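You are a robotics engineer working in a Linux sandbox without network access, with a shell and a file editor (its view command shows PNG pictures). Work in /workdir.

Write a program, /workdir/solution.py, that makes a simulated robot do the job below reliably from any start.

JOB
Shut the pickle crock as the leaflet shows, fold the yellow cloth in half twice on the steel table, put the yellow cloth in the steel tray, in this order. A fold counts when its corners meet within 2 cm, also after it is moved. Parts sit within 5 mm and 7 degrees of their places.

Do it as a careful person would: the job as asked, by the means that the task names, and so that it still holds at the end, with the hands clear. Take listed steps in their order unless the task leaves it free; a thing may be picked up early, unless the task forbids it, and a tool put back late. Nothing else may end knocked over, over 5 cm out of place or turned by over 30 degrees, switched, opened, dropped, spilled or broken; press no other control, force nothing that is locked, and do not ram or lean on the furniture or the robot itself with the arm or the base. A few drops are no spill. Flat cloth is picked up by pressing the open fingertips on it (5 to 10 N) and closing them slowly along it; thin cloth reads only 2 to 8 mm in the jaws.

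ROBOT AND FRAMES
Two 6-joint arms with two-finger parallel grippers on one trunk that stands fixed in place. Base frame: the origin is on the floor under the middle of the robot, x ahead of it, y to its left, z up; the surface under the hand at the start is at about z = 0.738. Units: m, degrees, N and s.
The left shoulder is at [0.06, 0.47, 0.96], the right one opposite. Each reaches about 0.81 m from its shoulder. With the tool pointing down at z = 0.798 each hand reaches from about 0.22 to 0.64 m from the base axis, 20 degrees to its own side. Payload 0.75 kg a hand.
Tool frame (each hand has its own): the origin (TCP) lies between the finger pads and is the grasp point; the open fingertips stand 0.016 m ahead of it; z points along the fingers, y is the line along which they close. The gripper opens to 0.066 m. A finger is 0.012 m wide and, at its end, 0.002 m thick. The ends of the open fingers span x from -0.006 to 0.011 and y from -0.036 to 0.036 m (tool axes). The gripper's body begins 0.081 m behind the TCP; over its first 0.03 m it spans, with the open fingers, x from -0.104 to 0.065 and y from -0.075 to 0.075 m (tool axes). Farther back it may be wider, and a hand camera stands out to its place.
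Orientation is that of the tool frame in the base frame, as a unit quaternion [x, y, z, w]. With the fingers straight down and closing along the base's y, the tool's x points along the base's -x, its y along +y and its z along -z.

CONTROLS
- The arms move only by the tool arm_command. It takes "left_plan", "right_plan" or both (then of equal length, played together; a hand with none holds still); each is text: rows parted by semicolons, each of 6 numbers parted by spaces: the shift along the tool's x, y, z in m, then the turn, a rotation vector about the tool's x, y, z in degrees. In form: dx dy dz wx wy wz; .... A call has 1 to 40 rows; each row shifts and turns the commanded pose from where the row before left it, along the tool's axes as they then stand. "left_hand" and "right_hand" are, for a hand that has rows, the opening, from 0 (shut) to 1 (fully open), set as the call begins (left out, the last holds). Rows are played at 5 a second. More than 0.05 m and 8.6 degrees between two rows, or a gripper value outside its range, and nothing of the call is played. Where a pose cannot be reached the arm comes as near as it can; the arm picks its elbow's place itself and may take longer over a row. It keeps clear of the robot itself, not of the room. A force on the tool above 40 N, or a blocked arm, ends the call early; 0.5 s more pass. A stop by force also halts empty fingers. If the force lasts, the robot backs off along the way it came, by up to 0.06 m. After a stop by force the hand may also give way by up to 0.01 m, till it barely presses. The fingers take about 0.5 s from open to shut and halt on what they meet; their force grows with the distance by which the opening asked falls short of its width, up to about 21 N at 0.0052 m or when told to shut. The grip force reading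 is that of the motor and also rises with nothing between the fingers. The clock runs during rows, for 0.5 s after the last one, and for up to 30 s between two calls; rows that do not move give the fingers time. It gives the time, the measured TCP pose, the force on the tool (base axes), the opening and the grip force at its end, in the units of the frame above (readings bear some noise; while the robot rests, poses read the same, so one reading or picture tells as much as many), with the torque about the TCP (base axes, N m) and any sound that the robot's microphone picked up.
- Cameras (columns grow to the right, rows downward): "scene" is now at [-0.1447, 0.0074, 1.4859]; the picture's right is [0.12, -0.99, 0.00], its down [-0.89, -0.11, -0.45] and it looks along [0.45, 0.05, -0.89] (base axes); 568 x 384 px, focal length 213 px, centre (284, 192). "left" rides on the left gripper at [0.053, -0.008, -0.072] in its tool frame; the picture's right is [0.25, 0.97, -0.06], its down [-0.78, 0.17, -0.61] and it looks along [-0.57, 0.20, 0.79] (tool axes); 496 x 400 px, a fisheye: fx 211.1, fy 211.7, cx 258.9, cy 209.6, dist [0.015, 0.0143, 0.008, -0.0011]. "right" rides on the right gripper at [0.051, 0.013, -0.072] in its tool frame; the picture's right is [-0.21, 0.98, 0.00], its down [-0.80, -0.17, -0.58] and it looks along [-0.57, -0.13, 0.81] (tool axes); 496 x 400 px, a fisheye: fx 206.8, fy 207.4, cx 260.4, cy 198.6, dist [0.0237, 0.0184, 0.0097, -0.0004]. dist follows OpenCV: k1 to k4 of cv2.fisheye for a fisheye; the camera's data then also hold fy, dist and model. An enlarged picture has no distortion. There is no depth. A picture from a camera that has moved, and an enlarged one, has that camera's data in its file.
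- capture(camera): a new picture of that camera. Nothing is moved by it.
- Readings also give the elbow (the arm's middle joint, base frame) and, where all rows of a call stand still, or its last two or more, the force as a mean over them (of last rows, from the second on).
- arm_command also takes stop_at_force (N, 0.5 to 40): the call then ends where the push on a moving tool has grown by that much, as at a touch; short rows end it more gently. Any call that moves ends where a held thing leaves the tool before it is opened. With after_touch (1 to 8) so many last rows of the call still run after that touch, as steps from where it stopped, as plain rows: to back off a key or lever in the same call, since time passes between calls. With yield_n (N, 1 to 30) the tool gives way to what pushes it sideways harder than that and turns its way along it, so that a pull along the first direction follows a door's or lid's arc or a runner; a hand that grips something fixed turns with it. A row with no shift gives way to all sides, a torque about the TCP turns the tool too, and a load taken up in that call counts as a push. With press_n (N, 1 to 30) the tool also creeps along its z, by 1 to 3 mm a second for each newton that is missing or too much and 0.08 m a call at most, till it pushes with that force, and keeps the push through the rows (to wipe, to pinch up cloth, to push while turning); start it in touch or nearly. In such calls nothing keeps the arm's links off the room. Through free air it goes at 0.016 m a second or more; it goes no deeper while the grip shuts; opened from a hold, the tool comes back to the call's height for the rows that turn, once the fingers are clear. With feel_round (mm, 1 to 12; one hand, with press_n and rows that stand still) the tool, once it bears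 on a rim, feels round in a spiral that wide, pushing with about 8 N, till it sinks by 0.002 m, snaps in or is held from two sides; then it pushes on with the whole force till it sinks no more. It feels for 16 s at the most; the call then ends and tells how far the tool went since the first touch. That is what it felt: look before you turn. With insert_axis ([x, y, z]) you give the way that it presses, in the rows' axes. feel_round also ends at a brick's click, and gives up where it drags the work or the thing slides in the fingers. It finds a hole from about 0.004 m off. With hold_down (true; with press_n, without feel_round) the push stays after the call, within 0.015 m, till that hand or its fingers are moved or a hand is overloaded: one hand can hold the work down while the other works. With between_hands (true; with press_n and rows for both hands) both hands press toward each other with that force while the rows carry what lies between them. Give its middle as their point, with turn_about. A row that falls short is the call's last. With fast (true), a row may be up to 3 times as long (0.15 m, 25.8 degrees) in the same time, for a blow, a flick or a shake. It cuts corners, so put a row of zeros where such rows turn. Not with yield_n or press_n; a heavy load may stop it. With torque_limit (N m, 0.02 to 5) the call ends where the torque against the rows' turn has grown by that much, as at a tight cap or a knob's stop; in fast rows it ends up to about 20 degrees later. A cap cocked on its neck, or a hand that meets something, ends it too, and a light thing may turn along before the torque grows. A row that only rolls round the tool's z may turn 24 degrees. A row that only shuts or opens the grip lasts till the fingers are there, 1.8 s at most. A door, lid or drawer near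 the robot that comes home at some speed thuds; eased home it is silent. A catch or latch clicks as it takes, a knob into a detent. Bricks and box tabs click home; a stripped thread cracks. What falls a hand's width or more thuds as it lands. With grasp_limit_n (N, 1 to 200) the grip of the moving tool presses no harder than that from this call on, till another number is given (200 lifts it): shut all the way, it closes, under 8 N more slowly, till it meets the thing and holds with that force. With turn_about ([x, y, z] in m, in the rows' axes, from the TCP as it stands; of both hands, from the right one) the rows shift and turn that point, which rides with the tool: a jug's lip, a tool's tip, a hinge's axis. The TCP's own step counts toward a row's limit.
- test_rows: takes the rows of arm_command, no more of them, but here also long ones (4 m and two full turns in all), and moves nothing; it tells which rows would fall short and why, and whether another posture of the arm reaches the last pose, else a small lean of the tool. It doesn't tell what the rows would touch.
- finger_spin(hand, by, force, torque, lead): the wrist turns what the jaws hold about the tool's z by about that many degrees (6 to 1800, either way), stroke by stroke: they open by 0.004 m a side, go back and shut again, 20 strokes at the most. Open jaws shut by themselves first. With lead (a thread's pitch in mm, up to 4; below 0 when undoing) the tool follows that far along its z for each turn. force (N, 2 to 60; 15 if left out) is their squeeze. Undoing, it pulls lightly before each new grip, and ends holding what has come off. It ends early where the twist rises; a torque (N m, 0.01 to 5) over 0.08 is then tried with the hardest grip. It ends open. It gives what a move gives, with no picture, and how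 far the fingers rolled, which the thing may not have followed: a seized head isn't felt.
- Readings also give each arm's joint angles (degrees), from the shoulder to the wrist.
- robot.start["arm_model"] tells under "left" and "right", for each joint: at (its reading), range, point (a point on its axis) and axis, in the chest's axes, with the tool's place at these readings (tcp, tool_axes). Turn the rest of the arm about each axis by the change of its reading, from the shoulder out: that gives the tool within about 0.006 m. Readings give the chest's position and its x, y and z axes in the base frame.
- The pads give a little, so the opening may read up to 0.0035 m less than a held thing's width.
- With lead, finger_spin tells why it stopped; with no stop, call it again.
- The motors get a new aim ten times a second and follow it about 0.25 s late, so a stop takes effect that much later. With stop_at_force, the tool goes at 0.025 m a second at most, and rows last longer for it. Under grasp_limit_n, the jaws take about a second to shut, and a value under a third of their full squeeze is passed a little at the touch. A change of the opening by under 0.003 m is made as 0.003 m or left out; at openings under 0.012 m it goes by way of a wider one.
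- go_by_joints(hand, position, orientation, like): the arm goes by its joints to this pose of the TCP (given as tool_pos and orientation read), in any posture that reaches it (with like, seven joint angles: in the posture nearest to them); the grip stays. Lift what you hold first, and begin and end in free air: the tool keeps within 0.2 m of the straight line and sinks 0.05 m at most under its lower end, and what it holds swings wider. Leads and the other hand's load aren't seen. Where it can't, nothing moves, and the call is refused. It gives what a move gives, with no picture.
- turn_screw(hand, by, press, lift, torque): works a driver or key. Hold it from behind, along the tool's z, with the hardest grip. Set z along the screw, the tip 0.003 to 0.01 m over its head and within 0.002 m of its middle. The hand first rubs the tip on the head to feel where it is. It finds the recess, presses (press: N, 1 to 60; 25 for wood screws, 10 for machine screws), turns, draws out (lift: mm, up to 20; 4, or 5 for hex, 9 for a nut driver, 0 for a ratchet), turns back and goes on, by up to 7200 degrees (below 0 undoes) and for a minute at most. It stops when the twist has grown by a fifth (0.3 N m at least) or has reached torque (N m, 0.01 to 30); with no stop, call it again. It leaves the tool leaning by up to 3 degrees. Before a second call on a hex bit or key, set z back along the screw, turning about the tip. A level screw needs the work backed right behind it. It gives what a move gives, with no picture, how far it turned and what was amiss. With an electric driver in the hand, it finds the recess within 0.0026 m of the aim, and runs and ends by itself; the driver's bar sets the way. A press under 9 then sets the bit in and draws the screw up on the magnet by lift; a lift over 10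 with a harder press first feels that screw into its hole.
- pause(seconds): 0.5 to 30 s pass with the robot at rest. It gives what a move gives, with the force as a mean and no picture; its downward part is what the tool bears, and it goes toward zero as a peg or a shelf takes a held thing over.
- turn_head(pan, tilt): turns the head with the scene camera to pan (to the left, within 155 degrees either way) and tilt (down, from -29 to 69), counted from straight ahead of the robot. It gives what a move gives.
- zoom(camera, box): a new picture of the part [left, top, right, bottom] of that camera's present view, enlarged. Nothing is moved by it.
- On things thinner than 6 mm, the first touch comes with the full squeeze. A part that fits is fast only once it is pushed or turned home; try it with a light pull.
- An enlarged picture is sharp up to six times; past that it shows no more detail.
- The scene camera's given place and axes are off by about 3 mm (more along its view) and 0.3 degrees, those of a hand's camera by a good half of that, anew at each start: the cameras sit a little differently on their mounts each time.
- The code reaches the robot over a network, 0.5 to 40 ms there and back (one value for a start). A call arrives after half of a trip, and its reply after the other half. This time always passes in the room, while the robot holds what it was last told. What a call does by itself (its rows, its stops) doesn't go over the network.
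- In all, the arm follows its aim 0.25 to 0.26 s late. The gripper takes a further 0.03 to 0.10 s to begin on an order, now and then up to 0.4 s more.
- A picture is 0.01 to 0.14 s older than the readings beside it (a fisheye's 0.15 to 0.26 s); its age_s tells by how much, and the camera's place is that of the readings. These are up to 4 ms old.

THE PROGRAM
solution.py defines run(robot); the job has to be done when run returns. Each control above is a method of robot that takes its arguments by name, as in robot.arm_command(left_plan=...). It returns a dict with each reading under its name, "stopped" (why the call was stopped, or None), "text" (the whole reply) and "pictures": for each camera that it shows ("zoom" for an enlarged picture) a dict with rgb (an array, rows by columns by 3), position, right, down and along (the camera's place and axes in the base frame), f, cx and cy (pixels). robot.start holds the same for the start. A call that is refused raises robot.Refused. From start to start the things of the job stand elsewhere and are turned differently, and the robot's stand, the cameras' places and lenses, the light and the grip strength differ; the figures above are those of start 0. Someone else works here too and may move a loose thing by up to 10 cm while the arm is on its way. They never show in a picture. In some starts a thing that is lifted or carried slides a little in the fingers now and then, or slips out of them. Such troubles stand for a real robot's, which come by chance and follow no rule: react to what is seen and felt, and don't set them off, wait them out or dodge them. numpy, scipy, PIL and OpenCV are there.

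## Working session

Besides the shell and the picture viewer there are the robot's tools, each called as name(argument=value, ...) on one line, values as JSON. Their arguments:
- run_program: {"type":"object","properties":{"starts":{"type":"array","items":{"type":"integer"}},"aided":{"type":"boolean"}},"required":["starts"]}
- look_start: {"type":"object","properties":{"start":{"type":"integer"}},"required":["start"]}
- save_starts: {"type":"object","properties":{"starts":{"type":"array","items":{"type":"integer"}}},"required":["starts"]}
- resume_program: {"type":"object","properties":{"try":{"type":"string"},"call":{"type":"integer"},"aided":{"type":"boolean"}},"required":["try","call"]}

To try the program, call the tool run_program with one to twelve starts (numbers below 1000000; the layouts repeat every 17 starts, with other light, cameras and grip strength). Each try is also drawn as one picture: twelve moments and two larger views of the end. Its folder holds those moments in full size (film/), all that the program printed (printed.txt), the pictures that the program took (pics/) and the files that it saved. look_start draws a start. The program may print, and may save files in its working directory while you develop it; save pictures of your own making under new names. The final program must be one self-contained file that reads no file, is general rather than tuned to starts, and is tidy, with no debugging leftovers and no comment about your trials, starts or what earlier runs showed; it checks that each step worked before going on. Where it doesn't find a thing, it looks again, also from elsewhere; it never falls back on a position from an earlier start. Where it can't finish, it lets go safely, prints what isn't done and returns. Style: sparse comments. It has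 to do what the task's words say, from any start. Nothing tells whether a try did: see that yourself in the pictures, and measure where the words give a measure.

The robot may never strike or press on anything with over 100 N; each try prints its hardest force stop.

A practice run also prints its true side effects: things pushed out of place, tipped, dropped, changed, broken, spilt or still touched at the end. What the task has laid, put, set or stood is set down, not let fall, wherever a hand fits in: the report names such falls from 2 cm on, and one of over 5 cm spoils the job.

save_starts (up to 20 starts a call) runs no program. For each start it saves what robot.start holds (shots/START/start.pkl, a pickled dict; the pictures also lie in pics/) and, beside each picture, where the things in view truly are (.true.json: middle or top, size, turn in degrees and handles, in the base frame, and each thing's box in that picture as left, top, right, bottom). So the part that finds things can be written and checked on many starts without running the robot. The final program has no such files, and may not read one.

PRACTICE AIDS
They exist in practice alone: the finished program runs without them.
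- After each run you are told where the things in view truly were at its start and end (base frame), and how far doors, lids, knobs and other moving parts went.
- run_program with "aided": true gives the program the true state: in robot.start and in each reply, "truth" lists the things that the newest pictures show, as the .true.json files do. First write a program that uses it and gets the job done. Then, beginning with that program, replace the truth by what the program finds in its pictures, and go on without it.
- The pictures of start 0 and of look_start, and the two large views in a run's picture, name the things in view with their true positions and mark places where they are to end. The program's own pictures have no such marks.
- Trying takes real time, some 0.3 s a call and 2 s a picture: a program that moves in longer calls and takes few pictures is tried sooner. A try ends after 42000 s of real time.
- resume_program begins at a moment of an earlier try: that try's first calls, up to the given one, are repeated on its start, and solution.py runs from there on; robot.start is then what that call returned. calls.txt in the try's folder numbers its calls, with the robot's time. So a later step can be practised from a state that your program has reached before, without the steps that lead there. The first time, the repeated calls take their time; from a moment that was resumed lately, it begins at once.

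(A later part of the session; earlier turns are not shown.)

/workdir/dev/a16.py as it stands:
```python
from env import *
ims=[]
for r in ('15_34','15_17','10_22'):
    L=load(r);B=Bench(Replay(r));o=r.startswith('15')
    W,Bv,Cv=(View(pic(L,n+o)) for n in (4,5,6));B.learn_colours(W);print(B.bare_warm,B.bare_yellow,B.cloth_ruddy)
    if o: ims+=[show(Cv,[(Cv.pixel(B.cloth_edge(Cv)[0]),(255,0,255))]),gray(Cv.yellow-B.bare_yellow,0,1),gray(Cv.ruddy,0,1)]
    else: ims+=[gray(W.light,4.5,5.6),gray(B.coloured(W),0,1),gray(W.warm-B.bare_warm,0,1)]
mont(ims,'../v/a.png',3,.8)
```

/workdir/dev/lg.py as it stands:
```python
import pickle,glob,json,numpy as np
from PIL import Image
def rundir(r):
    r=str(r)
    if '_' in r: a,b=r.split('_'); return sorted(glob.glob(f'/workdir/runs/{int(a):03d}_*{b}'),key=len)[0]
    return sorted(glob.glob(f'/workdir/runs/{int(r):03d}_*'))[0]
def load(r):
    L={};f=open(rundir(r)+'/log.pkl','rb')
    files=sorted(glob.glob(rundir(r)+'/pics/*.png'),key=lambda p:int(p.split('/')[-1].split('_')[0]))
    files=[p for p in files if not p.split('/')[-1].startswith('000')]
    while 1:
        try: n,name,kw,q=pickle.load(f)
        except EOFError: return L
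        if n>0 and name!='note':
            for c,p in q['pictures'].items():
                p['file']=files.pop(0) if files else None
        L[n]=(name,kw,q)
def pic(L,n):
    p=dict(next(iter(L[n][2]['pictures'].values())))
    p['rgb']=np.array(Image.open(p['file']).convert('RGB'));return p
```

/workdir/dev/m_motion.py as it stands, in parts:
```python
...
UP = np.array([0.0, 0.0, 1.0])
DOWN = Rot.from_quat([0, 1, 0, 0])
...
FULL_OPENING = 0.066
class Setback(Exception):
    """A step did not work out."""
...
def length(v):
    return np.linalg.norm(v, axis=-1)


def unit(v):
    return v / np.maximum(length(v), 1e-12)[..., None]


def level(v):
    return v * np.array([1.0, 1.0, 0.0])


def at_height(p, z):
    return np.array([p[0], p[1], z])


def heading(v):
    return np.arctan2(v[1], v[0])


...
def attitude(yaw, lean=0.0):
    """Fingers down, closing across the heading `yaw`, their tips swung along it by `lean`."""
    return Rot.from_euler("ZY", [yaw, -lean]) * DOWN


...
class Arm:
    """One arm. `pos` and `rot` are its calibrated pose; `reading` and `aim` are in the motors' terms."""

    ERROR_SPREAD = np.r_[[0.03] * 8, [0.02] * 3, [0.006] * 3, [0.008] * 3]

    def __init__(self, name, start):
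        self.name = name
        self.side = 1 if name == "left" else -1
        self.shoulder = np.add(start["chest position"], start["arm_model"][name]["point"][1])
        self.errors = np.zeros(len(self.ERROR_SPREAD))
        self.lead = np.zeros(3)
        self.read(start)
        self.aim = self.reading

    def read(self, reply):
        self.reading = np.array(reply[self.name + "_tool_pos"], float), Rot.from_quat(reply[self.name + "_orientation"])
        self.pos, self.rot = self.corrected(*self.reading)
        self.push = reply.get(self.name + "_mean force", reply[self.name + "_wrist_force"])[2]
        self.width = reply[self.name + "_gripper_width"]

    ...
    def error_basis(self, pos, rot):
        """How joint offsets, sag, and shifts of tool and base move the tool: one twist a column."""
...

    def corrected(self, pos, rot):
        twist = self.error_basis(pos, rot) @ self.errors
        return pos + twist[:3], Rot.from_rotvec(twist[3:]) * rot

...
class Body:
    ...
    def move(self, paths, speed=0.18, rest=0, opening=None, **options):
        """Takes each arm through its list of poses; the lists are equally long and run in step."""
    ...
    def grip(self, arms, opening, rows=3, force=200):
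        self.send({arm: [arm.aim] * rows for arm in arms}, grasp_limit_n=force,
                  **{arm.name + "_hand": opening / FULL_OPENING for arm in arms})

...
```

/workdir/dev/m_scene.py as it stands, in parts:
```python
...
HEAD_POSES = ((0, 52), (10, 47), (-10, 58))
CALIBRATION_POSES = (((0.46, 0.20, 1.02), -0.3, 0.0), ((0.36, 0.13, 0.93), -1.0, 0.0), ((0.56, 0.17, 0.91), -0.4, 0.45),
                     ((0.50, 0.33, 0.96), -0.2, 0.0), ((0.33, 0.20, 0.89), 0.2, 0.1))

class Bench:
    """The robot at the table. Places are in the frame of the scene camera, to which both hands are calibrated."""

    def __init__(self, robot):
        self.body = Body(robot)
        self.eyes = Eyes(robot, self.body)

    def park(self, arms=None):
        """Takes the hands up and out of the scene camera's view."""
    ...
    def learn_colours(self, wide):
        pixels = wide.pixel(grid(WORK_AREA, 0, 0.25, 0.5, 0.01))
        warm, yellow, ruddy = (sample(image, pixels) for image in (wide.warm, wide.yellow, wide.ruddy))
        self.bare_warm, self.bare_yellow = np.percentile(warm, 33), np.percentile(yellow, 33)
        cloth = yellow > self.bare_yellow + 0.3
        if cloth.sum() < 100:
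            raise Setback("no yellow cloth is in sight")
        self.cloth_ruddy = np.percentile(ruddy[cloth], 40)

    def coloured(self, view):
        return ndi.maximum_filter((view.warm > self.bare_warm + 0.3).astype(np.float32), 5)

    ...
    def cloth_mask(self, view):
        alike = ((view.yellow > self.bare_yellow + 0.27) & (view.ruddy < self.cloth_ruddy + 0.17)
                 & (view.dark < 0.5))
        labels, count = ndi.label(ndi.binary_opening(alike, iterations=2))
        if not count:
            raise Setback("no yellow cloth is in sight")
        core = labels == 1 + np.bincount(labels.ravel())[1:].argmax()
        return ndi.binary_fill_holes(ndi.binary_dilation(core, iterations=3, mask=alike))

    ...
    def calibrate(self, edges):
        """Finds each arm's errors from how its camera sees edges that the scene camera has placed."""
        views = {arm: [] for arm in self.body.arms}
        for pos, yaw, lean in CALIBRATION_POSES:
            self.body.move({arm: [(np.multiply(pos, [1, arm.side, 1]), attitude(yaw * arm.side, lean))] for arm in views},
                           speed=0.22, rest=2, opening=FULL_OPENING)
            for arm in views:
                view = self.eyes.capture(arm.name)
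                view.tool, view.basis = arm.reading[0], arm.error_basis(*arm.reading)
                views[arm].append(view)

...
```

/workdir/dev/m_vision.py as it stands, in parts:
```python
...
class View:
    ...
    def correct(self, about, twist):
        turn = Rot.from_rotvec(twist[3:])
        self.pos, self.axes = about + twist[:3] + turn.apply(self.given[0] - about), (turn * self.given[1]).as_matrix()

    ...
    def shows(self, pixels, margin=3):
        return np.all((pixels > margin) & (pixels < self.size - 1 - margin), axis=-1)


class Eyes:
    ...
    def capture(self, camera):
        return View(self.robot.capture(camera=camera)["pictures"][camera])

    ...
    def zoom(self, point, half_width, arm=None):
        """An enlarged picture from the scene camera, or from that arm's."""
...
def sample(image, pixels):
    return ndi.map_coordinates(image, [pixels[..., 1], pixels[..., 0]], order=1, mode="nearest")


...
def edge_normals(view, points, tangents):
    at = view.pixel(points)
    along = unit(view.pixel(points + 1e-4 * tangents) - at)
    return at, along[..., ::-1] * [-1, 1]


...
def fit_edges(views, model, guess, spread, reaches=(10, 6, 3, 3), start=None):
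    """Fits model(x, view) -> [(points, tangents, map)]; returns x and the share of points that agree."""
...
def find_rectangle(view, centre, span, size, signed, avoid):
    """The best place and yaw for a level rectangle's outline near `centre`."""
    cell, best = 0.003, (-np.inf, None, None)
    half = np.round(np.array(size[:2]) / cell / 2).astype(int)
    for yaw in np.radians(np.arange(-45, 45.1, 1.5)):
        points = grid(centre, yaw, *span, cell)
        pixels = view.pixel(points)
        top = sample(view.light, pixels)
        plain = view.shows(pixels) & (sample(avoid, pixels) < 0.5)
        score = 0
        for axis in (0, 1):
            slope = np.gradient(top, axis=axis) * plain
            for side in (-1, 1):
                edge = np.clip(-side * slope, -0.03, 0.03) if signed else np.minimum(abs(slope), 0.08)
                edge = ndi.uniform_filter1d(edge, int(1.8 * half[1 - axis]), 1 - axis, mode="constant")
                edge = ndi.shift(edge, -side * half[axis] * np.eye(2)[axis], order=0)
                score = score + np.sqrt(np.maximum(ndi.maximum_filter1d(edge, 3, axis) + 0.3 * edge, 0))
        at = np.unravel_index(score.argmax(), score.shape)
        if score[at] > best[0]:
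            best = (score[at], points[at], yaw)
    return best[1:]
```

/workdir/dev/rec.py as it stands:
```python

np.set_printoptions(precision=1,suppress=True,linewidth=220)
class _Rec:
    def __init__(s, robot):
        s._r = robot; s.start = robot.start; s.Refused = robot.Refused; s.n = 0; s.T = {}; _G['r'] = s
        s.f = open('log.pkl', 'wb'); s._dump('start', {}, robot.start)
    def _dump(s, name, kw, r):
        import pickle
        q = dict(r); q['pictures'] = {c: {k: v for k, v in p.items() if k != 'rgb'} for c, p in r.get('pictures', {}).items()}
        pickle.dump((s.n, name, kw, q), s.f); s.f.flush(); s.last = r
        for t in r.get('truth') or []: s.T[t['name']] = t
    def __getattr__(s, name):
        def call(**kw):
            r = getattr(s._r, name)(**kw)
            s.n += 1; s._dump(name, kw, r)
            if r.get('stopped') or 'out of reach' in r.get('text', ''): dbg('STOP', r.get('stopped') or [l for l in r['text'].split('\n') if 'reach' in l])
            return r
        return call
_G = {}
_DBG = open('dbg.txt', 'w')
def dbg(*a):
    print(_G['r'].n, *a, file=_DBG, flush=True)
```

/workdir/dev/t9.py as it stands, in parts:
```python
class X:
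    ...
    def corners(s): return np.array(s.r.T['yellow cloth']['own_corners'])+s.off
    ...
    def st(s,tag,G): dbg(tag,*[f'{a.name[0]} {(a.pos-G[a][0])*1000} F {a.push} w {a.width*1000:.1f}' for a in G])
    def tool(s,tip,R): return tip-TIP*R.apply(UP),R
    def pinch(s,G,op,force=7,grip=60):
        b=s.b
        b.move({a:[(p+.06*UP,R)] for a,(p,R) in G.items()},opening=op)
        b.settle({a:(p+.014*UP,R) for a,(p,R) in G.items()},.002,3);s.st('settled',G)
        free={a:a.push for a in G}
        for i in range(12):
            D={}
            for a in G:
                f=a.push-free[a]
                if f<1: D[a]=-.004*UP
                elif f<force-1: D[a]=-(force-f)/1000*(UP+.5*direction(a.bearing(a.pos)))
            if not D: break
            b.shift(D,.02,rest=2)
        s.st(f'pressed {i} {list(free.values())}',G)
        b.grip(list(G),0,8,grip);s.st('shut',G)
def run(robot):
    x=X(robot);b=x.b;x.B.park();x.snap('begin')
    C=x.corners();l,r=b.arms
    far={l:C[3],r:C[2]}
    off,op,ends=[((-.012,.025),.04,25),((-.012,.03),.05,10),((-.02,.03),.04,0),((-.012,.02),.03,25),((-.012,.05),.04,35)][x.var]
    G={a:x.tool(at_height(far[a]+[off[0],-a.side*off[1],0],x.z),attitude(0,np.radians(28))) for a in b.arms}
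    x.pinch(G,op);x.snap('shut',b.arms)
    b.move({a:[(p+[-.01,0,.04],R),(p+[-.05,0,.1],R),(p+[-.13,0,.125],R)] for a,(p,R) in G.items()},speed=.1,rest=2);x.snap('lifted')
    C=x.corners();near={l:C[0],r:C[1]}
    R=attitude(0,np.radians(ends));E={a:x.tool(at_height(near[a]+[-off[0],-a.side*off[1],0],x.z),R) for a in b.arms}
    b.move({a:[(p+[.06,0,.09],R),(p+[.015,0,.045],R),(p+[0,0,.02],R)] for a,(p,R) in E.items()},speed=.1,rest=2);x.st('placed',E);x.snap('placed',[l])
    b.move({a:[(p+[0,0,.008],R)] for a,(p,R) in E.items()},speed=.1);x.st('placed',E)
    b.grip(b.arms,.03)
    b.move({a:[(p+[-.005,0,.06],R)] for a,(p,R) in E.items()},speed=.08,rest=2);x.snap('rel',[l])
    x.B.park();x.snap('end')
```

View /workdir/v/a.png

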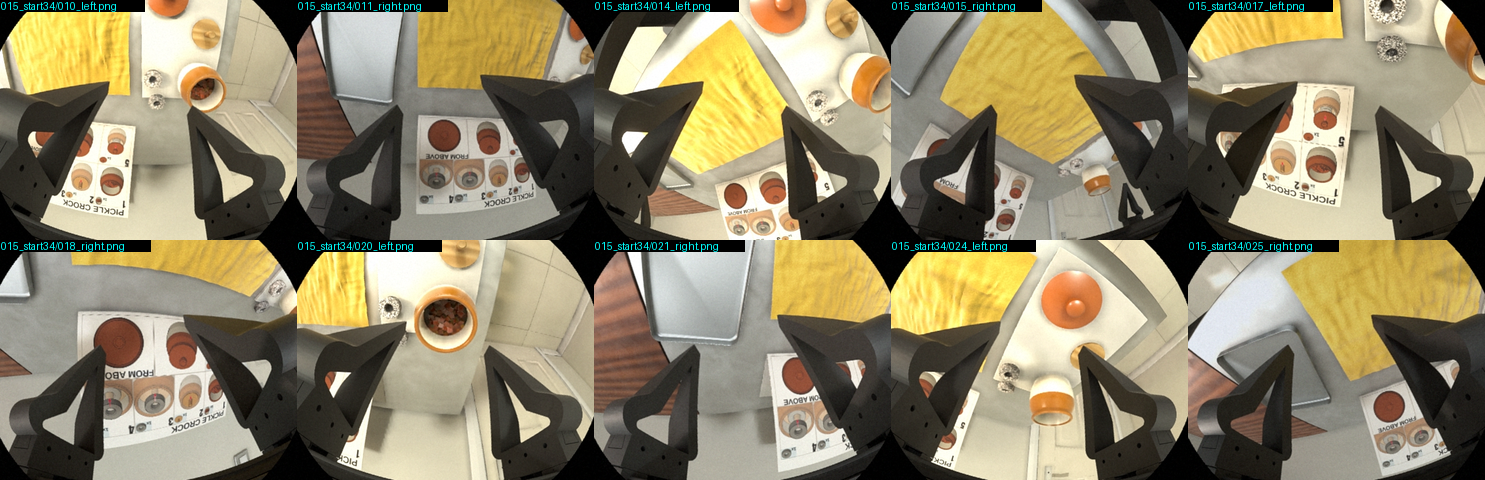

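```bash
cd /workdir/dev; echo "
if os.path.exists('/workdir/v/a.png'): os.remove('/workdir/v/a.png')" >> env.py; sed -i 's/B.learn_colours(W);/B.learn_colours(W);B.table=.74;/' a16.py; python a16.py
```

```text
0.07009179 0.019964641 0.2641781
0.18094774 0.13754447 0.113426015
-0.0997998 -0.09617367 0.12636861
```

View /workdir/v/a.png

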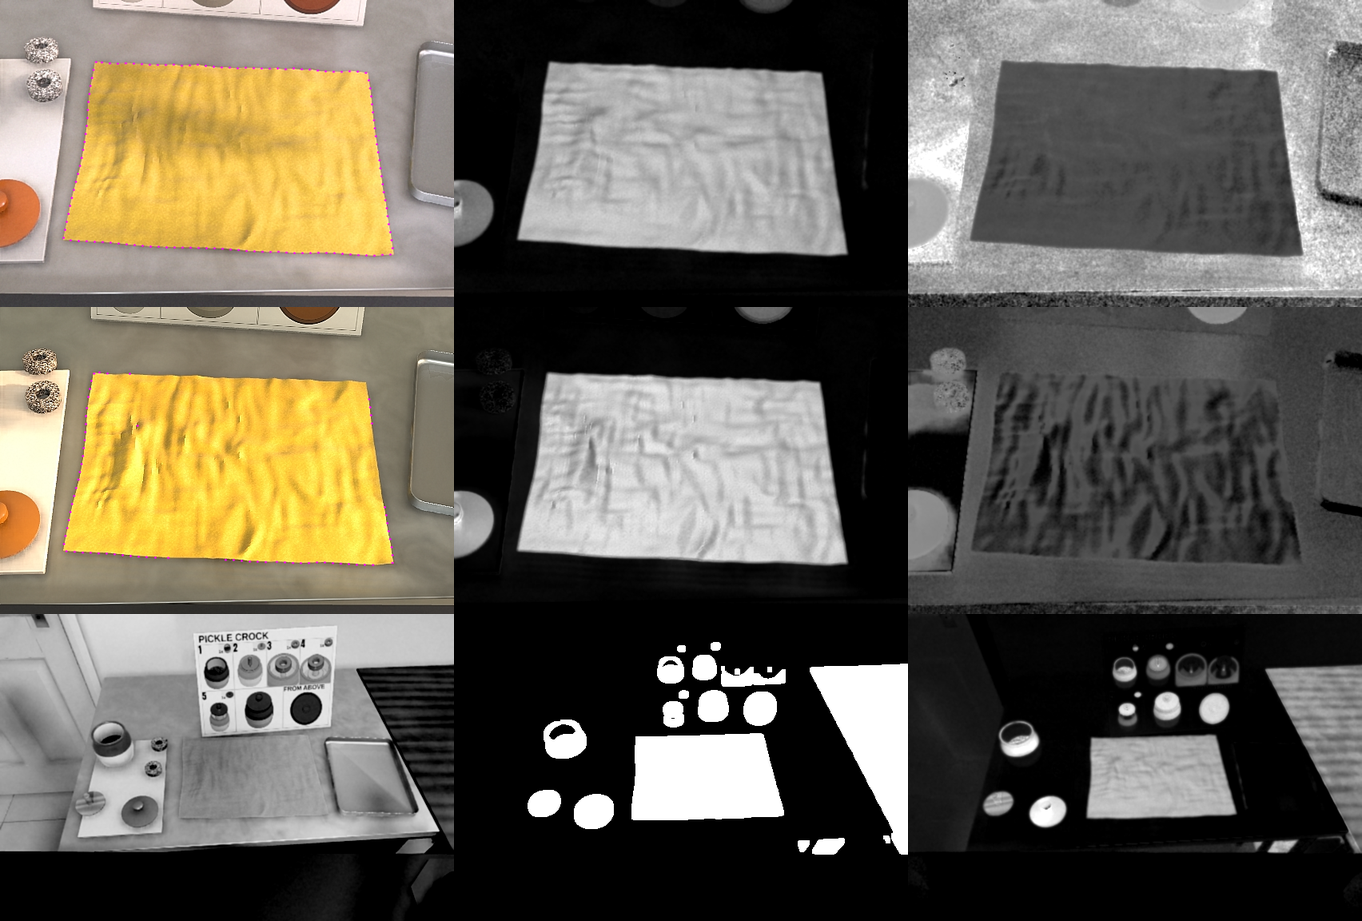

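```bash
cd /workdir/dev; python - <<'E'
s=open('m_motion.py').read()
s=s.replace('''    ERROR_SPREAD = np.r_[[0.03] * 8, [0.02] * 3, [0.006] * 3, [0.008] * 3]

''','').replace("np.zeros(len(self.ERROR_SPREAD))","np.zeros(17)")
s=s.replace('''    def corrected(self''','''    def likely_errors(self):
        """Maps unit normals to the arm's own errors, which mostly cancel at the fingertips."""
        spread = np.r_[0.025, 0.015, 0.02, 0.04, 0.035, 0.003, 0.003, 0.05, [0.005] * 3, [0.0015] * 3]
        shift = self.error_basis(np.array([0.42, 0.22 * self.side, 0.88]), attitude(-0.3 * self.side))[:3, :14] / 0.002
        return np.linalg.cholesky(np.linalg.inv(np.diag(spread ** -2) + shift.T @ shift))

    def corrected(self''')
open('m_motion.py','w').write(s)
s=open('m_vision.py').read()
s=s.replace("    for yaw in np.radians(np.arange(-45, 45.1, 1.5)):","    light = ndi.grey_closing(view.light, 9) if signed else view.light\n    for yaw in np.radians(np.arange(-45, 45.1, 1.5)):").replace("top = sample(view.light, pixels)","top = sample(light, pixels)")
open('m_vision.py','w').write(s)
s=open('m_scene.py').read()
a=s.index("CALIBRATION_POSES =");b=s.index("class Bench")
s=s[:a]+'''CALIBRATION_POSES = (((0.35, 0.19, 1.02), -0.6, 0.0), ((0.34, 0.14, 0.93), -0.7, 0.0), ((0.47, 0.17, 0.92), -1.0, 0.4),
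                     ((0.53, 0.21, 0.94), -1.6, 0.0), ((0.34, 0.33, 0.95), -0.5, 0.0))


'''+s[b:]
a=s.index("        warm, yellow, ruddy = (sample");b=s.index("    def coloured")
s=s[:a]+'''        self.bare_warm, self.bare_yellow = (np.percentile(sample(image, pixels), 33) for image in (wide.warm, wide.yellow))

'''+s[b:]
s=s.replace('''((view.yellow > self.bare_yellow + 0.27) & (view.ruddy < self.cloth_ruddy + 0.17)
                 & (view.dark < 0.5))''','(view.yellow > self.bare_yellow + 0.27) & (view.ruddy < 0.47) & (view.dark < 0.5)')
s=s.replace("np.bincount(labels.ravel())[1:]","np.bincount(labels.ravel(), (0.47 - view.ruddy).ravel())[1:]")
s=s[:s.index("        views = {arm: [] for arm")]+'''        arms, views = self.body.arms, []
        for pos, yaw, lean in CALIBRATION_POSES:
            self.body.move({arm: [(np.multiply(pos, [1, arm.side, 1]), attitude(yaw * arm.side, lean))] for arm in arms},
                           speed=0.22, rest=2, opening=FULL_OPENING)
            for arm in arms:
                view = self.eyes.capture(arm.name)
                view.arm, view.tool, view.basis = arm, arm.reading[0], arm.error_basis(*arm.reading)
                views.append(view)

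        # The unknowns: fourteen for each arm, three for the scene camera's shift.
        mixing = {arm: np.zeros((17, 31)) for arm in arms}
        for k, arm in enumerate(arms):
            mixing[arm][:14, 14 * k:14 * k + 14] = arm.likely_errors()
            mixing[arm][14:, 28:] = 0.007 * np.eye(3)

        def model(x, view):
            view.correct(view.tool, view.basis @ mixing[view.arm] @ x)
            return edges

        def contrast(view, twist):
            view.correct(view.tool, twist)
            total = 0
            for points, tangents, kind in edges:
                at, normal = edge_normals(view, points, tangents)
                fall = sample(getattr(view, kind), at - 5 * normal) - sample(getattr(view, kind), at + 5 * normal)
                total += np.clip(fall, 0, 0.3)[(sample(view.dark, at + 5 * normal) < 0.5) & view.shows(at)].sum()
            return total

        x = np.zeros(31)
        twists = [np.r_[0, 0, 0, turn] for turn in product(np.radians(np.arange(-6, 6.1, 1.5)), repeat=3)]
        for first, second in zip(views[:2], views[2:4]):
            twist = max(twists, key=lambda t: contrast(first, t) + contrast(second, t))
            x[:28] += np.linalg.pinv(first.basis @ mixing[first.arm][:, :28]) @ twist
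        for count, reaches in ((4, (12, 8, 5)), (len(views), (12, 8, 5, 3))):
            x, share = fit_edges(views[:count], model, np.zeros(31), np.ones(31), reaches, start=x)
        dbg('calib', round(share, 2), x[28:] * 7, round(length(x), 1))
        if share < 0.25:
            raise Setback("the cameras do not agree on the table")
        for arm in arms:
            arm.errors = mixing[arm] @ x
            arm.pos, arm.rot = arm.corrected(*arm.reading)
'''
open('m_scene.py','w').write(s)
s=open('t9.py').read()
open('x.py','w').write(s[:s.index('def run(')].replace("s.st('settled',G)","pass").replace("s.st(f'pressed {i} {list(free.values())}',G)","s.F=[round(a.push-free[a],1) for a in G]").replace(";s.st('shut',G)",""))
E
cat > t10.py <<'E'
def run(robot):
    x=X(robot);b=x.b;l,r=b.arms
    b.move({a:[(np.array([.45,.2*a.side,.9]),DOWN)] for a in b.arms})
    rng=np.random.default_rng(x.sid)
    for k in range(7):
        x.B.eyes.zoom(x.corners().mean(0),.26);C=x.corners();u=unit(level(C[3]+C[2]-C[0]-C[1]));v=np.cross(UP,u)
        far={l:C[3],r:C[2]};op=rng.choice([.03,.045,.06]);lean=rng.choice([10,28]);inx=rng.choice([.006,.018,.03]);iny=op/2+rng.choice([.003,.015]);F=rng.choice([4,8,12]);grip=rng.choice([6,60])
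        G={a:x.tool(at_height(far[a]-inx*u-a.side*iny*v,x.z),attitude(heading(u),np.radians(lean))) for a in b.arms}
        G={a:g for a,g in G.items() if a.reaches(g[0]+.05*UP,g[1]) and a.reaches(*g)}
        if not G: continue
        x.pinch(G,op,F,int(grip));b.grip(G,0,2);w=[a.width for a in G];z=[(a.pos-G[a][0])[2] for a in G]
        b.move({a:[(p+[-.005,0,.05],R)] for a,(p,R) in G.items()},speed=.1,rest=2);x.B.eyes.zoom(x.corners().mean(0),.26);C=x.corners()
        dbg(f'op {op} lean {lean} in {inx} {iny-op/2:.3f} F {F} grip {grip}',x.F,'z',np.array(z)*1000,'w',np.array(w)*1000,np.array([a.width for a in G])*1000,'h',(C[[3,2],2]-x.z)*1000)
        b.move({a:[(p+[0,a.side*.012,.012],R)] for a,(p,R) in G.items()},speed=.1);b.grip(G,.066)
        b.move({a:[(p+[0,0,.06],R)] for a,(p,R) in G.items()})
E
echo 'cd /workdir/dev; cat m_motion.py m_vision.py m_scene.py rec.py ids.py x.py $1 > ../solution.py; python -m py_compile ../solution.py' > mk; chmod +x mk; ./mk t10.py
```

```text
(no output)
```

run_program(starts=[17,34,12,29,14,22], aided=true)

```text
start 17: the program crashed; ended at 50 s after 40 calls; force stops 0; side effects: none; picture: runs/016_start17/film.png
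truly, at the start (base frame, m): wooden disc middle [0.398, 0.345, 0.767], turned -89.0 degrees; stone ring middle [0.528, 0.217, 0.755], turned -78.0 degrees; stone ring middle [0.599, 0.233, 0.752], turned -84.0 degrees; crock lid middle [0.32, 0.242, 0.767], turned -89.0 degrees; yellow cloth middle [0.428, -0.04, 0.739], its own corners [[0.29, 0.163, 0.739], [0.27, -0.233, 0.743], [0.568, -0.244, 0.739], [0.584, 0.153, 0.739]], 100% lying open; steel table top [0.585, -0.041, 0.738], turned -89.0 degrees; cloth tray top [0.464, -0.397, 0.742], turned -103.0 degrees; crock work board middle [0.423, 0.291, 0.742], turned -89.0 degrees; pickle crock middle [0.525, 0.335, 0.796], turned -89.0 degrees; steel tray middle [0.464, -0.397, 0.749], turned -103.0 degrees
truly, at the end (base frame, m): wooden disc middle [0.398, 0.345, 0.767], turned -89.0 degrees; stone ring middle [0.528, 0.217, 0.755], turned -78.0 degrees; stone ring middle [0.599, 0.233, 0.752], turned -84.0 degrees; crock lid middle [0.32, 0.242, 0.767], turned -89.0 degrees; yellow cloth middle [0.427, -0.064, 0.74], its own corners [[0.28, 0.131, 0.739], [0.283, -0.266, 0.744], [0.574, -0.242, 0.739], [0.573, 0.13, 0.742]], 97% lying open; steel table top [0.585, -0.041, 0.738], turned -89.0 degrees; cloth tray top [0.464, -0.397, 0.742], turned -103.0 degrees; steel tray middle [0.464, -0.397, 0.749], turned -103.0 degrees; crock work board middle [0.423, 0.291, 0.742], turned -89.0 degrees; pickle crock middle [0.525, 0.335, 0.796], turned -89.0 degrees; pickle crock leaflet middle [0.78, -0.05, 0.871], turned -95.0 degrees
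Traceback (most recent call last):
  File "solution.py", line 591, in run
    b.move({a:[(p+[0,a.side*.012,.012],R)] for a,(p,R) in G.items()},speed=.1);b.grip(G,.066)
                                                                               ~~~~~~^^^^^^^^
  File "solution.py", line 190, in grip
    self.send({arm: [arm.aim] * rows for arm in arms}, grasp_limit_n=force,
    ~~~~~~~~~^^^^^^^^^^^^^^^^^^^^^^^^^^^^^^^^^^^^^^^^^^^^^^^^^^^^^^^^^^^^^^
  File "solution.py", line 163, in send
    raise Setback(reply["stopped"] or "a pose is out of reach")
<run_path>.Setback: a pose is out of reach

start 34: the program crashed; ended at 144 s after 107 calls; force stops 0; side effects: none; picture: runs/016_start34/film.png
truly, at the start (base frame, m): wooden disc middle [0.398, 0.345, 0.767], turned -89.0 degrees; stone ring middle [0.528, 0.217, 0.755], turned -78.0 degrees; stone ring middle [0.599, 0.233, 0.752], turned -84.0 degrees; crock lid middle [0.32, 0.242, 0.767], turned -89.0 degrees; yellow cloth middle [0.428, -0.04, 0.739], its own corners [[0.29, 0.163, 0.739], [0.27, -0.233, 0.743], [0.568, -0.244, 0.739], [0.584, 0.153, 0.739]], 100% lying open; steel table top [0.585, -0.041, 0.738], turned -89.0 degrees; cloth tray top [0.464, -0.397, 0.742], turned -103.0 degrees; pickle crock middle [0.525, 0.335, 0.796], turned -89.0 degrees; crock work board middle [0.423, 0.291, 0.742], turned -89.0 degrees; steel tray middle [0.464, -0.397, 0.749], turned -103.0 degrees
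truly, at the end (base frame, m): wooden disc middle [0.398, 0.345, 0.767], turned -89.0 degrees; stone ring middle [0.528, 0.217, 0.755], turned -78.0 degrees; stone ring middle [0.599, 0.233, 0.752], turned -84.0 degrees; crock lid middle [0.32, 0.242, 0.767], turned -89.0 degrees; yellow cloth middle [0.447, -0.038, 0.74], its own corners [[0.303, 0.159, 0.739], [0.3, -0.239, 0.744], [0.59, -0.222, 0.739], [0.593, 0.152, 0.74]], 98% lying open; steel table top [0.585, -0.041, 0.738], turned -89.0 degrees; cloth tray top [0.464, -0.397, 0.742], turned -103.0 degrees; steel tray middle [0.464, -0.397, 0.749], turned -103.0 degrees; pickle crock middle [0.525, 0.335, 0.796], turned -89.0 degrees; crock work board middle [0.423, 0.291, 0.742], turned -89.0 degrees; pickle crock leaflet middle [0.78, -0.05, 0.871], turned -95.0 degrees
Traceback (most recent call last):
  File "solution.py", line 591, in run
    b.move({a:[(p+[0,a.side*.012,.012],R)] for a,(p,R) in G.items()},speed=.1);b.grip(G,.066)
                                                                               ~~~~~~^^^^^^^^
  File "solution.py", line 190, in grip
    self.send({arm: [arm.aim] * rows for arm in arms}, grasp_limit_n=force,
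    ~~~~~~~~~^^^^^^^^^^^^^^^^^^^^^^^^^^^^^^^^^^^^^^^^^^^^^^^^^^^^^^^^^^^^^^
  File "solution.py", line 163, in send
    raise Setback(reply["stopped"] or "a pose is out of reach")
<run_path>.Setback: a pose is out of reach

start 12: the program ran to its end; ended at 174 s after 132 calls; force stops 0; side effects: none; picture: runs/016_start12/film.png
truly, at the start (base frame, m): wooden disc middle [0.475, 0.447, 0.778], turned -96.0 degrees; stone ring middle [0.501, 0.3, 0.766], turned -44.0 degrees; stone ring middle [0.732, 0.301, 0.758], turned 173.0 degrees; crock lid middle [0.385, 0.355, 0.778], turned -96.0 degrees; yellow cloth middle [0.446, 0.055, 0.75], its own corners [[0.313, 0.261, 0.75], [0.285, -0.135, 0.754], [0.582, -0.153, 0.75], [0.607, 0.244, 0.751]], 100% lying open; steel table top [0.61, 0.04, 0.75], turned -96.0 degrees; cloth tray top [0.449, -0.284, 0.754], turned -106.0 degrees; crock work board middle [0.493, 0.39, 0.754], turned -96.0 degrees; steel tray middle [0.449, -0.284, 0.761], turned -106.0 degrees; pickle crock middle [0.6, 0.421, 0.807], turned -96.0 degrees
truly, at the end (base frame, m): wooden disc middle [0.474, 0.449, 0.778], turned -95.0 degrees; stone ring middle [0.504, 0.302, 0.766], turned -43.0 degrees; stone ring middle [0.732, 0.301, 0.758], turned 173.0 degrees; crock lid middle [0.386, 0.354, 0.778], turned -95.0 degrees; yellow cloth middle [0.501, 0.143, 0.756], its own corners [[0.337, 0.299, 0.75], [0.394, -0.075, 0.756], [0.681, -0.014, 0.75], [0.612, 0.305, 0.759]], 88% lying open; steel table top [0.61, 0.04, 0.75], turned -96.0 degrees; cloth tray top [0.449, -0.284, 0.754], turned -106.0 degrees; pickle crock middle [0.6, 0.423, 0.807], turned -96.0 degrees; crock work board middle [0.494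, 0.392, 0.754], turned -95.0 degrees; pickle crock leaflet middle [0.806, -0.008, 0.882], turned -91.0 degrees; steel tray middle [0.449, -0.284, 0.761], turned -106.0 degrees

start 29: the program ran to its end; ended at 189 s after 138 calls; force stops 0; side effects: none; picture: runs/016_start29/film.png
truly, at the start (base frame, m): wooden disc middle [0.475, 0.447, 0.778], turned -96.0 degrees; stone ring middle [0.501, 0.3, 0.766], turned -44.0 degrees; stone ring middle [0.732, 0.301, 0.758], turned 173.0 degrees; crock lid middle [0.385, 0.355, 0.778], turned -96.0 degrees; yellow cloth middle [0.446, 0.055, 0.75], its own corners [[0.313, 0.261, 0.75], [0.285, -0.135, 0.754], [0.582, -0.153, 0.75], [0.607, 0.244, 0.751]], 100% lying open; steel table top [0.61, 0.04, 0.75], turned -96.0 degrees; cloth tray top [0.449, -0.284, 0.754], turned -106.0 degrees; steel tray middle [0.449, -0.284, 0.761], turned -106.0 degrees; crock work board middle [0.493, 0.39, 0.754], turned -96.0 degrees
truly, at the end (base frame, m): wooden disc middle [0.475, 0.447, 0.778], turned -96.0 degrees; stone ring middle [0.501, 0.3, 0.766], turned -44.0 degrees; stone ring middle [0.732, 0.301, 0.758], turned 173.0 degrees; crock lid middle [0.385, 0.355, 0.778], turned -96.0 degrees; yellow cloth middle [0.486, 0.114, 0.752], its own corners [[0.339, 0.3, 0.75], [0.357, -0.093, 0.755], [0.651, -0.052, 0.751], [0.618, 0.27, 0.753]], 92% lying open; steel table top [0.61, 0.04, 0.75], turned -96.0 degrees; cloth tray top [0.449, -0.284, 0.754], turned -106.0 degrees; pickle crock middle [0.6, 0.421, 0.807], turned -96.0 degrees; crock work board middle [0.493, 0.39, 0.754], turned -96.0 degrees; pickle crock leaflet middle [0.806, -0.008, 0.882], turned -91.0 degrees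; steel tray middle [0.449, -0.284, 0.761], turned -106.0 degrees

start 14: the program ran to its end; ended at 193 s after 144 calls; force stops 0; side effects: none; picture: runs/016_start14/film.png
truly, at the start (base frame, m): wooden disc middle [0.376, 0.424, 0.762], turned -57.0 degrees; stone ring middle [0.636, 0.227, 0.742], turned 176.0 degrees; stone ring middle [0.467, 0.24, 0.75], turned 176.0 degrees; crock lid middle [0.315, 0.282, 0.762], turned -93.0 degrees; yellow cloth middle [0.383, -0.01, 0.734], its own corners [[0.251, 0.197, 0.734], [0.22, -0.198, 0.738], [0.517, -0.218, 0.734], [0.545, 0.178, 0.735]], 100% lying open; steel table top [0.558, -0.02, 0.734], turned -93.0 degrees; cloth tray top [0.372, -0.345, 0.737], turned -84.0 degrees; pickle crock middle [0.527, 0.359, 0.791], turned -93.0 degrees; crock work board middle [0.422, 0.323, 0.737], turned -93.0 degrees; steel tray middle [0.372, -0.345, 0.744], turned -84.0 degrees; pickle crock leaflet middle [0.743, -0.065, 0.866], turned -84.0 degrees
truly, at the end (base frame, m): wooden disc middle [0.376, 0.424, 0.762], turned -57.0 degrees; stone ring middle [0.636, 0.227, 0.742], turned 176.0 degrees; stone ring middle [0.467, 0.24, 0.75], turned 176.0 degrees; crock lid middle [0.315, 0.282, 0.762], turned -93.0 degrees; yellow cloth middle [0.425, 0.032, 0.735], its own corners [[0.287, 0.224, 0.734], [0.291, -0.172, 0.736], [0.565, -0.112, 0.743], [0.569, 0.209, 0.741]], 91% lying open; steel table top [0.558, -0.02, 0.734], turned -93.0 degrees; cloth tray top [0.371, -0.352, 0.737], turned -86.0 degrees; pickle crock middle [0.527, 0.359, 0.791], turned -93.0 degrees; crock work board middle [0.422, 0.323, 0.737], turned -93.0 degrees; pickle crock leaflet middle [0.743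, -0.065, 0.866], turned -84.0 degrees; steel tray middle [0.371, -0.352, 0.744], turned -86.0 degrees

start 22: the program ran to its end; ended at 168 s after 126 calls; force stops 0; side effects: none; picture: runs/016_start22/film.png
truly, at the start (base frame, m): wooden disc middle [0.353, 0.369, 0.775], turned -75.0 degrees; stone ring middle [0.469, 0.216, 0.763], turned -86.0 degrees; stone ring middle [0.568, 0.213, 0.763], turned -21.0 degrees; crock lid middle [0.326, 0.231, 0.775], turned -86.0 degrees; yellow cloth middle [0.465, -0.062, 0.747], its own corners [[0.312, 0.13, 0.747], [0.324, -0.267, 0.751], [0.622, -0.254, 0.747], [0.606, 0.143, 0.748]], 100% lying open; steel table top [0.605, -0.038, 0.746], turned -86.0 degrees; cloth tray top [0.458, -0.4, 0.75], turned -92.0 degrees; crock work board middle [0.426, 0.285, 0.75], turned -86.0 degrees; pickle crock middle [0.526, 0.334, 0.804], turned -86.0 degrees
truly, at the end (base frame, m): wooden disc middle [0.353, 0.369, 0.775], turned -75.0 degrees; stone ring middle [0.469, 0.216, 0.763], turned -86.0 degrees; stone ring middle [0.568, 0.213, 0.763], turned -21.0 degrees; crock lid middle [0.326, 0.231, 0.775], turned -86.0 degrees; yellow cloth middle [0.486, -0.114, 0.748], its own corners [[0.361, 0.093, 0.747], [0.342, -0.291, 0.754], [0.618, -0.256, 0.748], [0.619, 0.047, 0.747]], 86% lying open; steel table top [0.605, -0.038, 0.746], turned -86.0 degrees; cloth tray top [0.458, -0.4, 0.75], turned -92.0 degrees; pickle crock leaflet middle [0.733, -0.114, 0.879], turned -83.0 degrees; crock work board middle [0.426, 0.285, 0.75], turned -86.0 degrees; pickle crock middle [0.526, 0.334, 0.804], turned -86.0 degrees; steel tray middle [0.458, -0.4, 0.757], turned -92.0 degrees
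```

```bash
cd /workdir; for d in runs/016_*; do echo $d; cat $d/dbg.txt | sed 's/np.float64//g'; done
```

```text
runs/016_start12
22 calib 0.48 [ 0.9  0.2 -4.2] 9.1
22 off [-2.8  2.1 -4.9]
35 op 0.045 lean 10 in 0.03 0.015 F 4 grip 6 [4.1, 3.6] z [4.1 0.5] w [2. 0.] [2. 0.] h [20.  0.]
50 op 0.03 lean 10 in 0.018 0.003 F 8 grip 6 [9.5] z [4.3] w [2.3] [2.] h [28.  0.]
67 op 0.06 lean 28 in 0.018 0.003 F 4 grip 60 [3.2, 3.2] z [5.7 2.9] w [2.6 0. ] [2.6 0. ] h [37.  0.]
83 op 0.03 lean 28 in 0.03 0.003 F 8 grip 60 [9.2] z [5.6] w [3.2] [2.9] h [37.  0.]
97 op 0.045 lean 10 in 0.03 0.003 F 8 grip 6 [9.7] z [4.5] w [2.9] [2.9] h [39.  0.]
113 op 0.03 lean 10 in 0.03 0.003 F 12 grip 60 [12.1] z [4.2] w [4.1] [2.9] h [34.  0.]
129 op 0.03 lean 10 in 0.018 0.003 F 12 grip 60 [11.2] z [4.5] w [2.9] [2.6] h [29.  0.]
runs/016_start14
22 calib 0.51 [-12.9   1.6  -6.7] 7.3
22 off [-13.4   5.7  -3. ]
36 op 0.03 lean 28 in 0.018 0.003 F 4 grip 60 [5.4, 4.2] z [1.3 0.7] w [1.8 0. ] [1.8 0. ] h [25.  1.]
52 op 0.045 lean 28 in 0.018 0.015 F 4 grip 60 [3.4, 3.9] z [1.4 1. ] w [2.2 0. ] [2.2 0. ] h [31.  1.]
69 op 0.03 lean 28 in 0.006 0.015 F 12 grip 6 [13.0, 11.4] z [1.1 1. ] w [4.5 8.5] [3. 2.] h [24. 46.]
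87 op 0.06 lean 28 in 0.03 0.015 F 12 grip 6 [12.9, 12.4] z [1.2 0.7] w [2.5 2.5] [2.5 2.5] h [24. 41.]
106 op 0.03 lean 28 in 0.03 0.015 F 12 grip 6 [12.1, 11.1] z [1.  0.7] w [2.5 3. ] [2.5 2.7] h [26. 54.]
124 op 0.06 lean 28 in 0.006 0.003 F 12 grip 60 [11.9, 11.6] z [0.9 0.8] w [4.  2.5] [3.5 2.2] h [40. 38.]
141 op 0.06 lean 28 in 0.03 0.003 F 8 grip 6 [7.5, 9.4] z [1.  0.7] w [2.5 3.2] [2.5 3.2] h [32. 40.]
runs/016_start17
22 calib 0.55 [ 1.5 -6.2  2. ] 5.1
22 off [ 1.9 -5.7  2.2]
38 op 0.06 lean 28 in 0.006 0.003 F 8 grip 60 [8.2, 9.3] z [6.  3.3] w [4.4 9.7] [2.1 6.9] h [14. 39.]
40 STOP ["left hand out of reach, approached as far as the arm can: row 1 (row 1: the arm can't take that pose from this posture; short by 0.0 m and 4.0 degrees)"]
runs/016_start22
22 calib 0.45 [ 5.   0.3 -2.4] 5.9
22 off [ 6.3 -1.3  0.9]
36 op 0.06 lean 10 in 0.018 0.003 F 12 grip 6 [11.4] z [2.3] w [6.5] [3.] h [ 1. 29.]
49 op 0.03 lean 28 in 0.006 0.003 F 4 grip 60 [3.6] z [5.] w [3.] [3.] h [ 1. 41.]
63 op 0.03 lean 28 in 0.006 0.015 F 4 grip 6 [4.1] z [4.9] w [1.9] [1.9] h [1. 1.]
78 op 0.03 lean 28 in 0.006 0.015 F 8 grip 6 [7.6] z [5.] w [2.7] [2.7] h [ 1. 19.]
93 op 0.045 lean 10 in 0.03 0.003 F 4 grip 6 [4.3] z [2.] w [3.8] [3.8] h [ 1. 38.]
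109 op 0.045 lean 28 in 0.018 0.003 F 8 grip 6 [8.2] z [4.7] w [3.8] [3.4] h [ 1. 34.]
123 op 0.045 lean 10 in 0.018 0.015 F 4 grip 6 [4.7] z [3.3] w [0.] [0.] h [1. 2.]
runs/016_start29
22 calib 0.52 [-6.5  3.   5.2] 6.9
22 off [-11.2  -0.8   8.7]
37 op 0.06 lean 10 in 0.018 0.015 F 4 grip 60 [3.5, 6.0] z [ 1.7 -2.2] w [0.8 0. ] [0. 0.] h [1. 0.]
54 op 0.045 lean 10 in 0.018 0.003 F 12 grip 6 [11.3, 11.2] z [ 1.4 -3. ] w [2.  6.4] [2.  2.4] h [29. 32.]
70 op 0.045 lean 10 in 0.006 0.003 F 8 grip 6 [8.6, 8.4] z [ 1.7 -2.4] w [2.8 2.4] [2.8 2.4] h [20. 36.]
85 op 0.03 lean 10 in 0.006 0.015 F 4 grip 60 [3.5] z [1.8] w [2.8] [2.8] h [16.  0.]
105 op 0.06 lean 28 in 0.006 0.015 F 12 grip 60 [11.4, 11.2] z [3.8 1.6] w [3.6 0. ] [3.6 0. ] h [17.  1.]
120 op 0.045 lean 10 in 0.006 0.015 F 12 grip 6 [11.8] z [2.1] w [3.2] [3.2] h [13.  0.]
135 op 0.045 lean 10 in 0.018 0.015 F 8 grip 60 [10.0] z [2.] w [3.2] [3.2] h [20.  1.]
runs/016_start34
22 calib 0.5 [-1.   1.9 -3.2] 4.9
22 off [0.4 1.1 0. ]
36 op 0.03 lean 10 in 0.006 0.015 F 4 grip 6 [3.9] z [-1.8] w [0.] [0.] h [1. 1.]
53 op 0.03 lean 28 in 0.006 0.003 F 4 grip 60 [4.3, 4.2] z [4.6 0.8] w [1.6 0. ] [0. 0.] h [1. 1.]
70 op 0.03 lean 28 in 0.018 0.015 F 8 grip 60 [8.8, 7.4] z [4.6 1. ] w [7.4 0. ] [7.2 0. ] h [28.  1.]
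88 op 0.045 lean 28 in 0.006 0.015 F 12 grip 60 [11.1, 11.4] z [4.3 1. ] w [3.4 2.8] [2.8 2.8] h [14. 21.]
105 op 0.045 lean 28 in 0.006 0.003 F 12 grip 60 [11.4, 11.7] z [4.4 0.7] w [2.4 4.8] [2.4 5. ] h [16. 27.]
107 STOP ["left hand out of reach, approached as far as the arm can: row 1 (row 1: the arm can't take that pose from this posture; short by 0.0 m and 4.0 degrees)"]
```

```bash
cd /workdir/dev
cat > a14.py <<'E'
from env import *
L=load('16_17')
for n in range(24,41):
    name,kw,q=L[n]
    if name=='arm_command': print(n,q['left_tool_pos'],q['left_joint angles'],q['left_orientation'],q['left_gripper_width'],len(kw.get('left_plan','').split(';')),[l for l in q['text'].split('\n') if l.split(':')[0] not in L[2][2] and 'mean' not in l and 'allow' not in l])
E
python a14.py
```

```text
25 [0.5698, 0.1237, 0.812] [39.0, 49.5, 0.0, 63.7, -20.6, 46.8, 46.9] [0.03, 0.973, -0.007, 0.227] 0.0601 5 []
26 [0.5744, 0.1207, 0.772] [39.0, 54.0, 0.0, 63.7, -23.1, 41.5, 50.0] [0.03, 0.971, -0.012, 0.237] 0.0601 9 []
27 [0.5716, 0.1218, 0.7645] [39.1, 54.4, 0.0, 64.4, -23.5, 40.7, 50.5] [0.031, 0.971, -0.011, 0.236] 0.0601 9 []
28 [0.5716, 0.1218, 0.7645] [39.1, 54.4, 0.0, 64.4, -23.5, 40.7, 50.5] [0.031, 0.971, -0.011, 0.236] 0.0601 1 []
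29 [0.571, 0.1223, 0.7585] [39.1, 55.0, 0.0, 64.4, -23.7, 40.4, 50.8] [0.032, 0.972, -0.009, 0.234] 0.0601 3 []
30 [0.5727, 0.1212, 0.7581] [39.1, 55.2, 0.0, 64.0, -23.9, 40.1, 50.9] [0.031, 0.971, -0.011, 0.237] 0.0601 3 []
31 [0.5742, 0.1206, 0.7581] [39.1, 55.3, 0.0, 64.2, -24.5, 39.3, 51.4] [0.032, 0.97, -0.014, 0.242] 0.0601 4 []
32 [0.5749, 0.1202, 0.7577] [39.1, 55.3, 0.0, 64.4, -25.1, 38.8, 51.8] [0.033, 0.969, -0.014, 0.246] 0.0601 4 []
33 [0.5749, 0.1202, 0.7577] [39.1, 55.3, 0.0, 64.4, -25.1, 38.8, 51.8] [0.033, 0.969, -0.014, 0.246] 0.0601 1 []
34 [0.5749, 0.1203, 0.7576] [39.1, 55.2, 0.0, 64.8, -25.4, 38.3, 52.1] [0.034, 0.968, -0.015, 0.248] 0.0601 3 []
35 [0.5692, 0.11, 0.7578] [40.1, 55.0, 0.0, 65.2, -25.5, 37.5, 52.9] [0.038, 0.967, -0.023, 0.251] 0.0044 8 []
36 [0.5692, 0.11, 0.7578] [40.1, 55.0, 0.0, 65.2, -25.5, 37.5, 52.9] [0.038, 0.967, -0.023, 0.251] 0.0044 2 []
37 [0.5567, 0.1107, 0.7846] [40.7, 51.4, 0.0, 65.9, -22.3, 42.9, 50.0] [0.038, 0.973, -0.012, 0.229] 0.0021 5 []
39 [0.5607, 0.111, 0.7666] [40.3, 52.9, 0.0, 67.1, -23.7, 38.3, 50.7] [0.046, 0.969, -0.023, 0.24] 0.0021 3 []
40 [0.5517, 0.1012, 0.765] [41.5, 53.0, 0.0, 67.1, -23.5, 38.5, 50.7] [0.055, 0.97, -0.023, 0.237] 0.0657 3 ["left hand out of reach, approached as far as the arm can: row 1 (row 1: the arm can't take that pose from this posture; short by 0.0 m and 4.0 degrees)"]
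```

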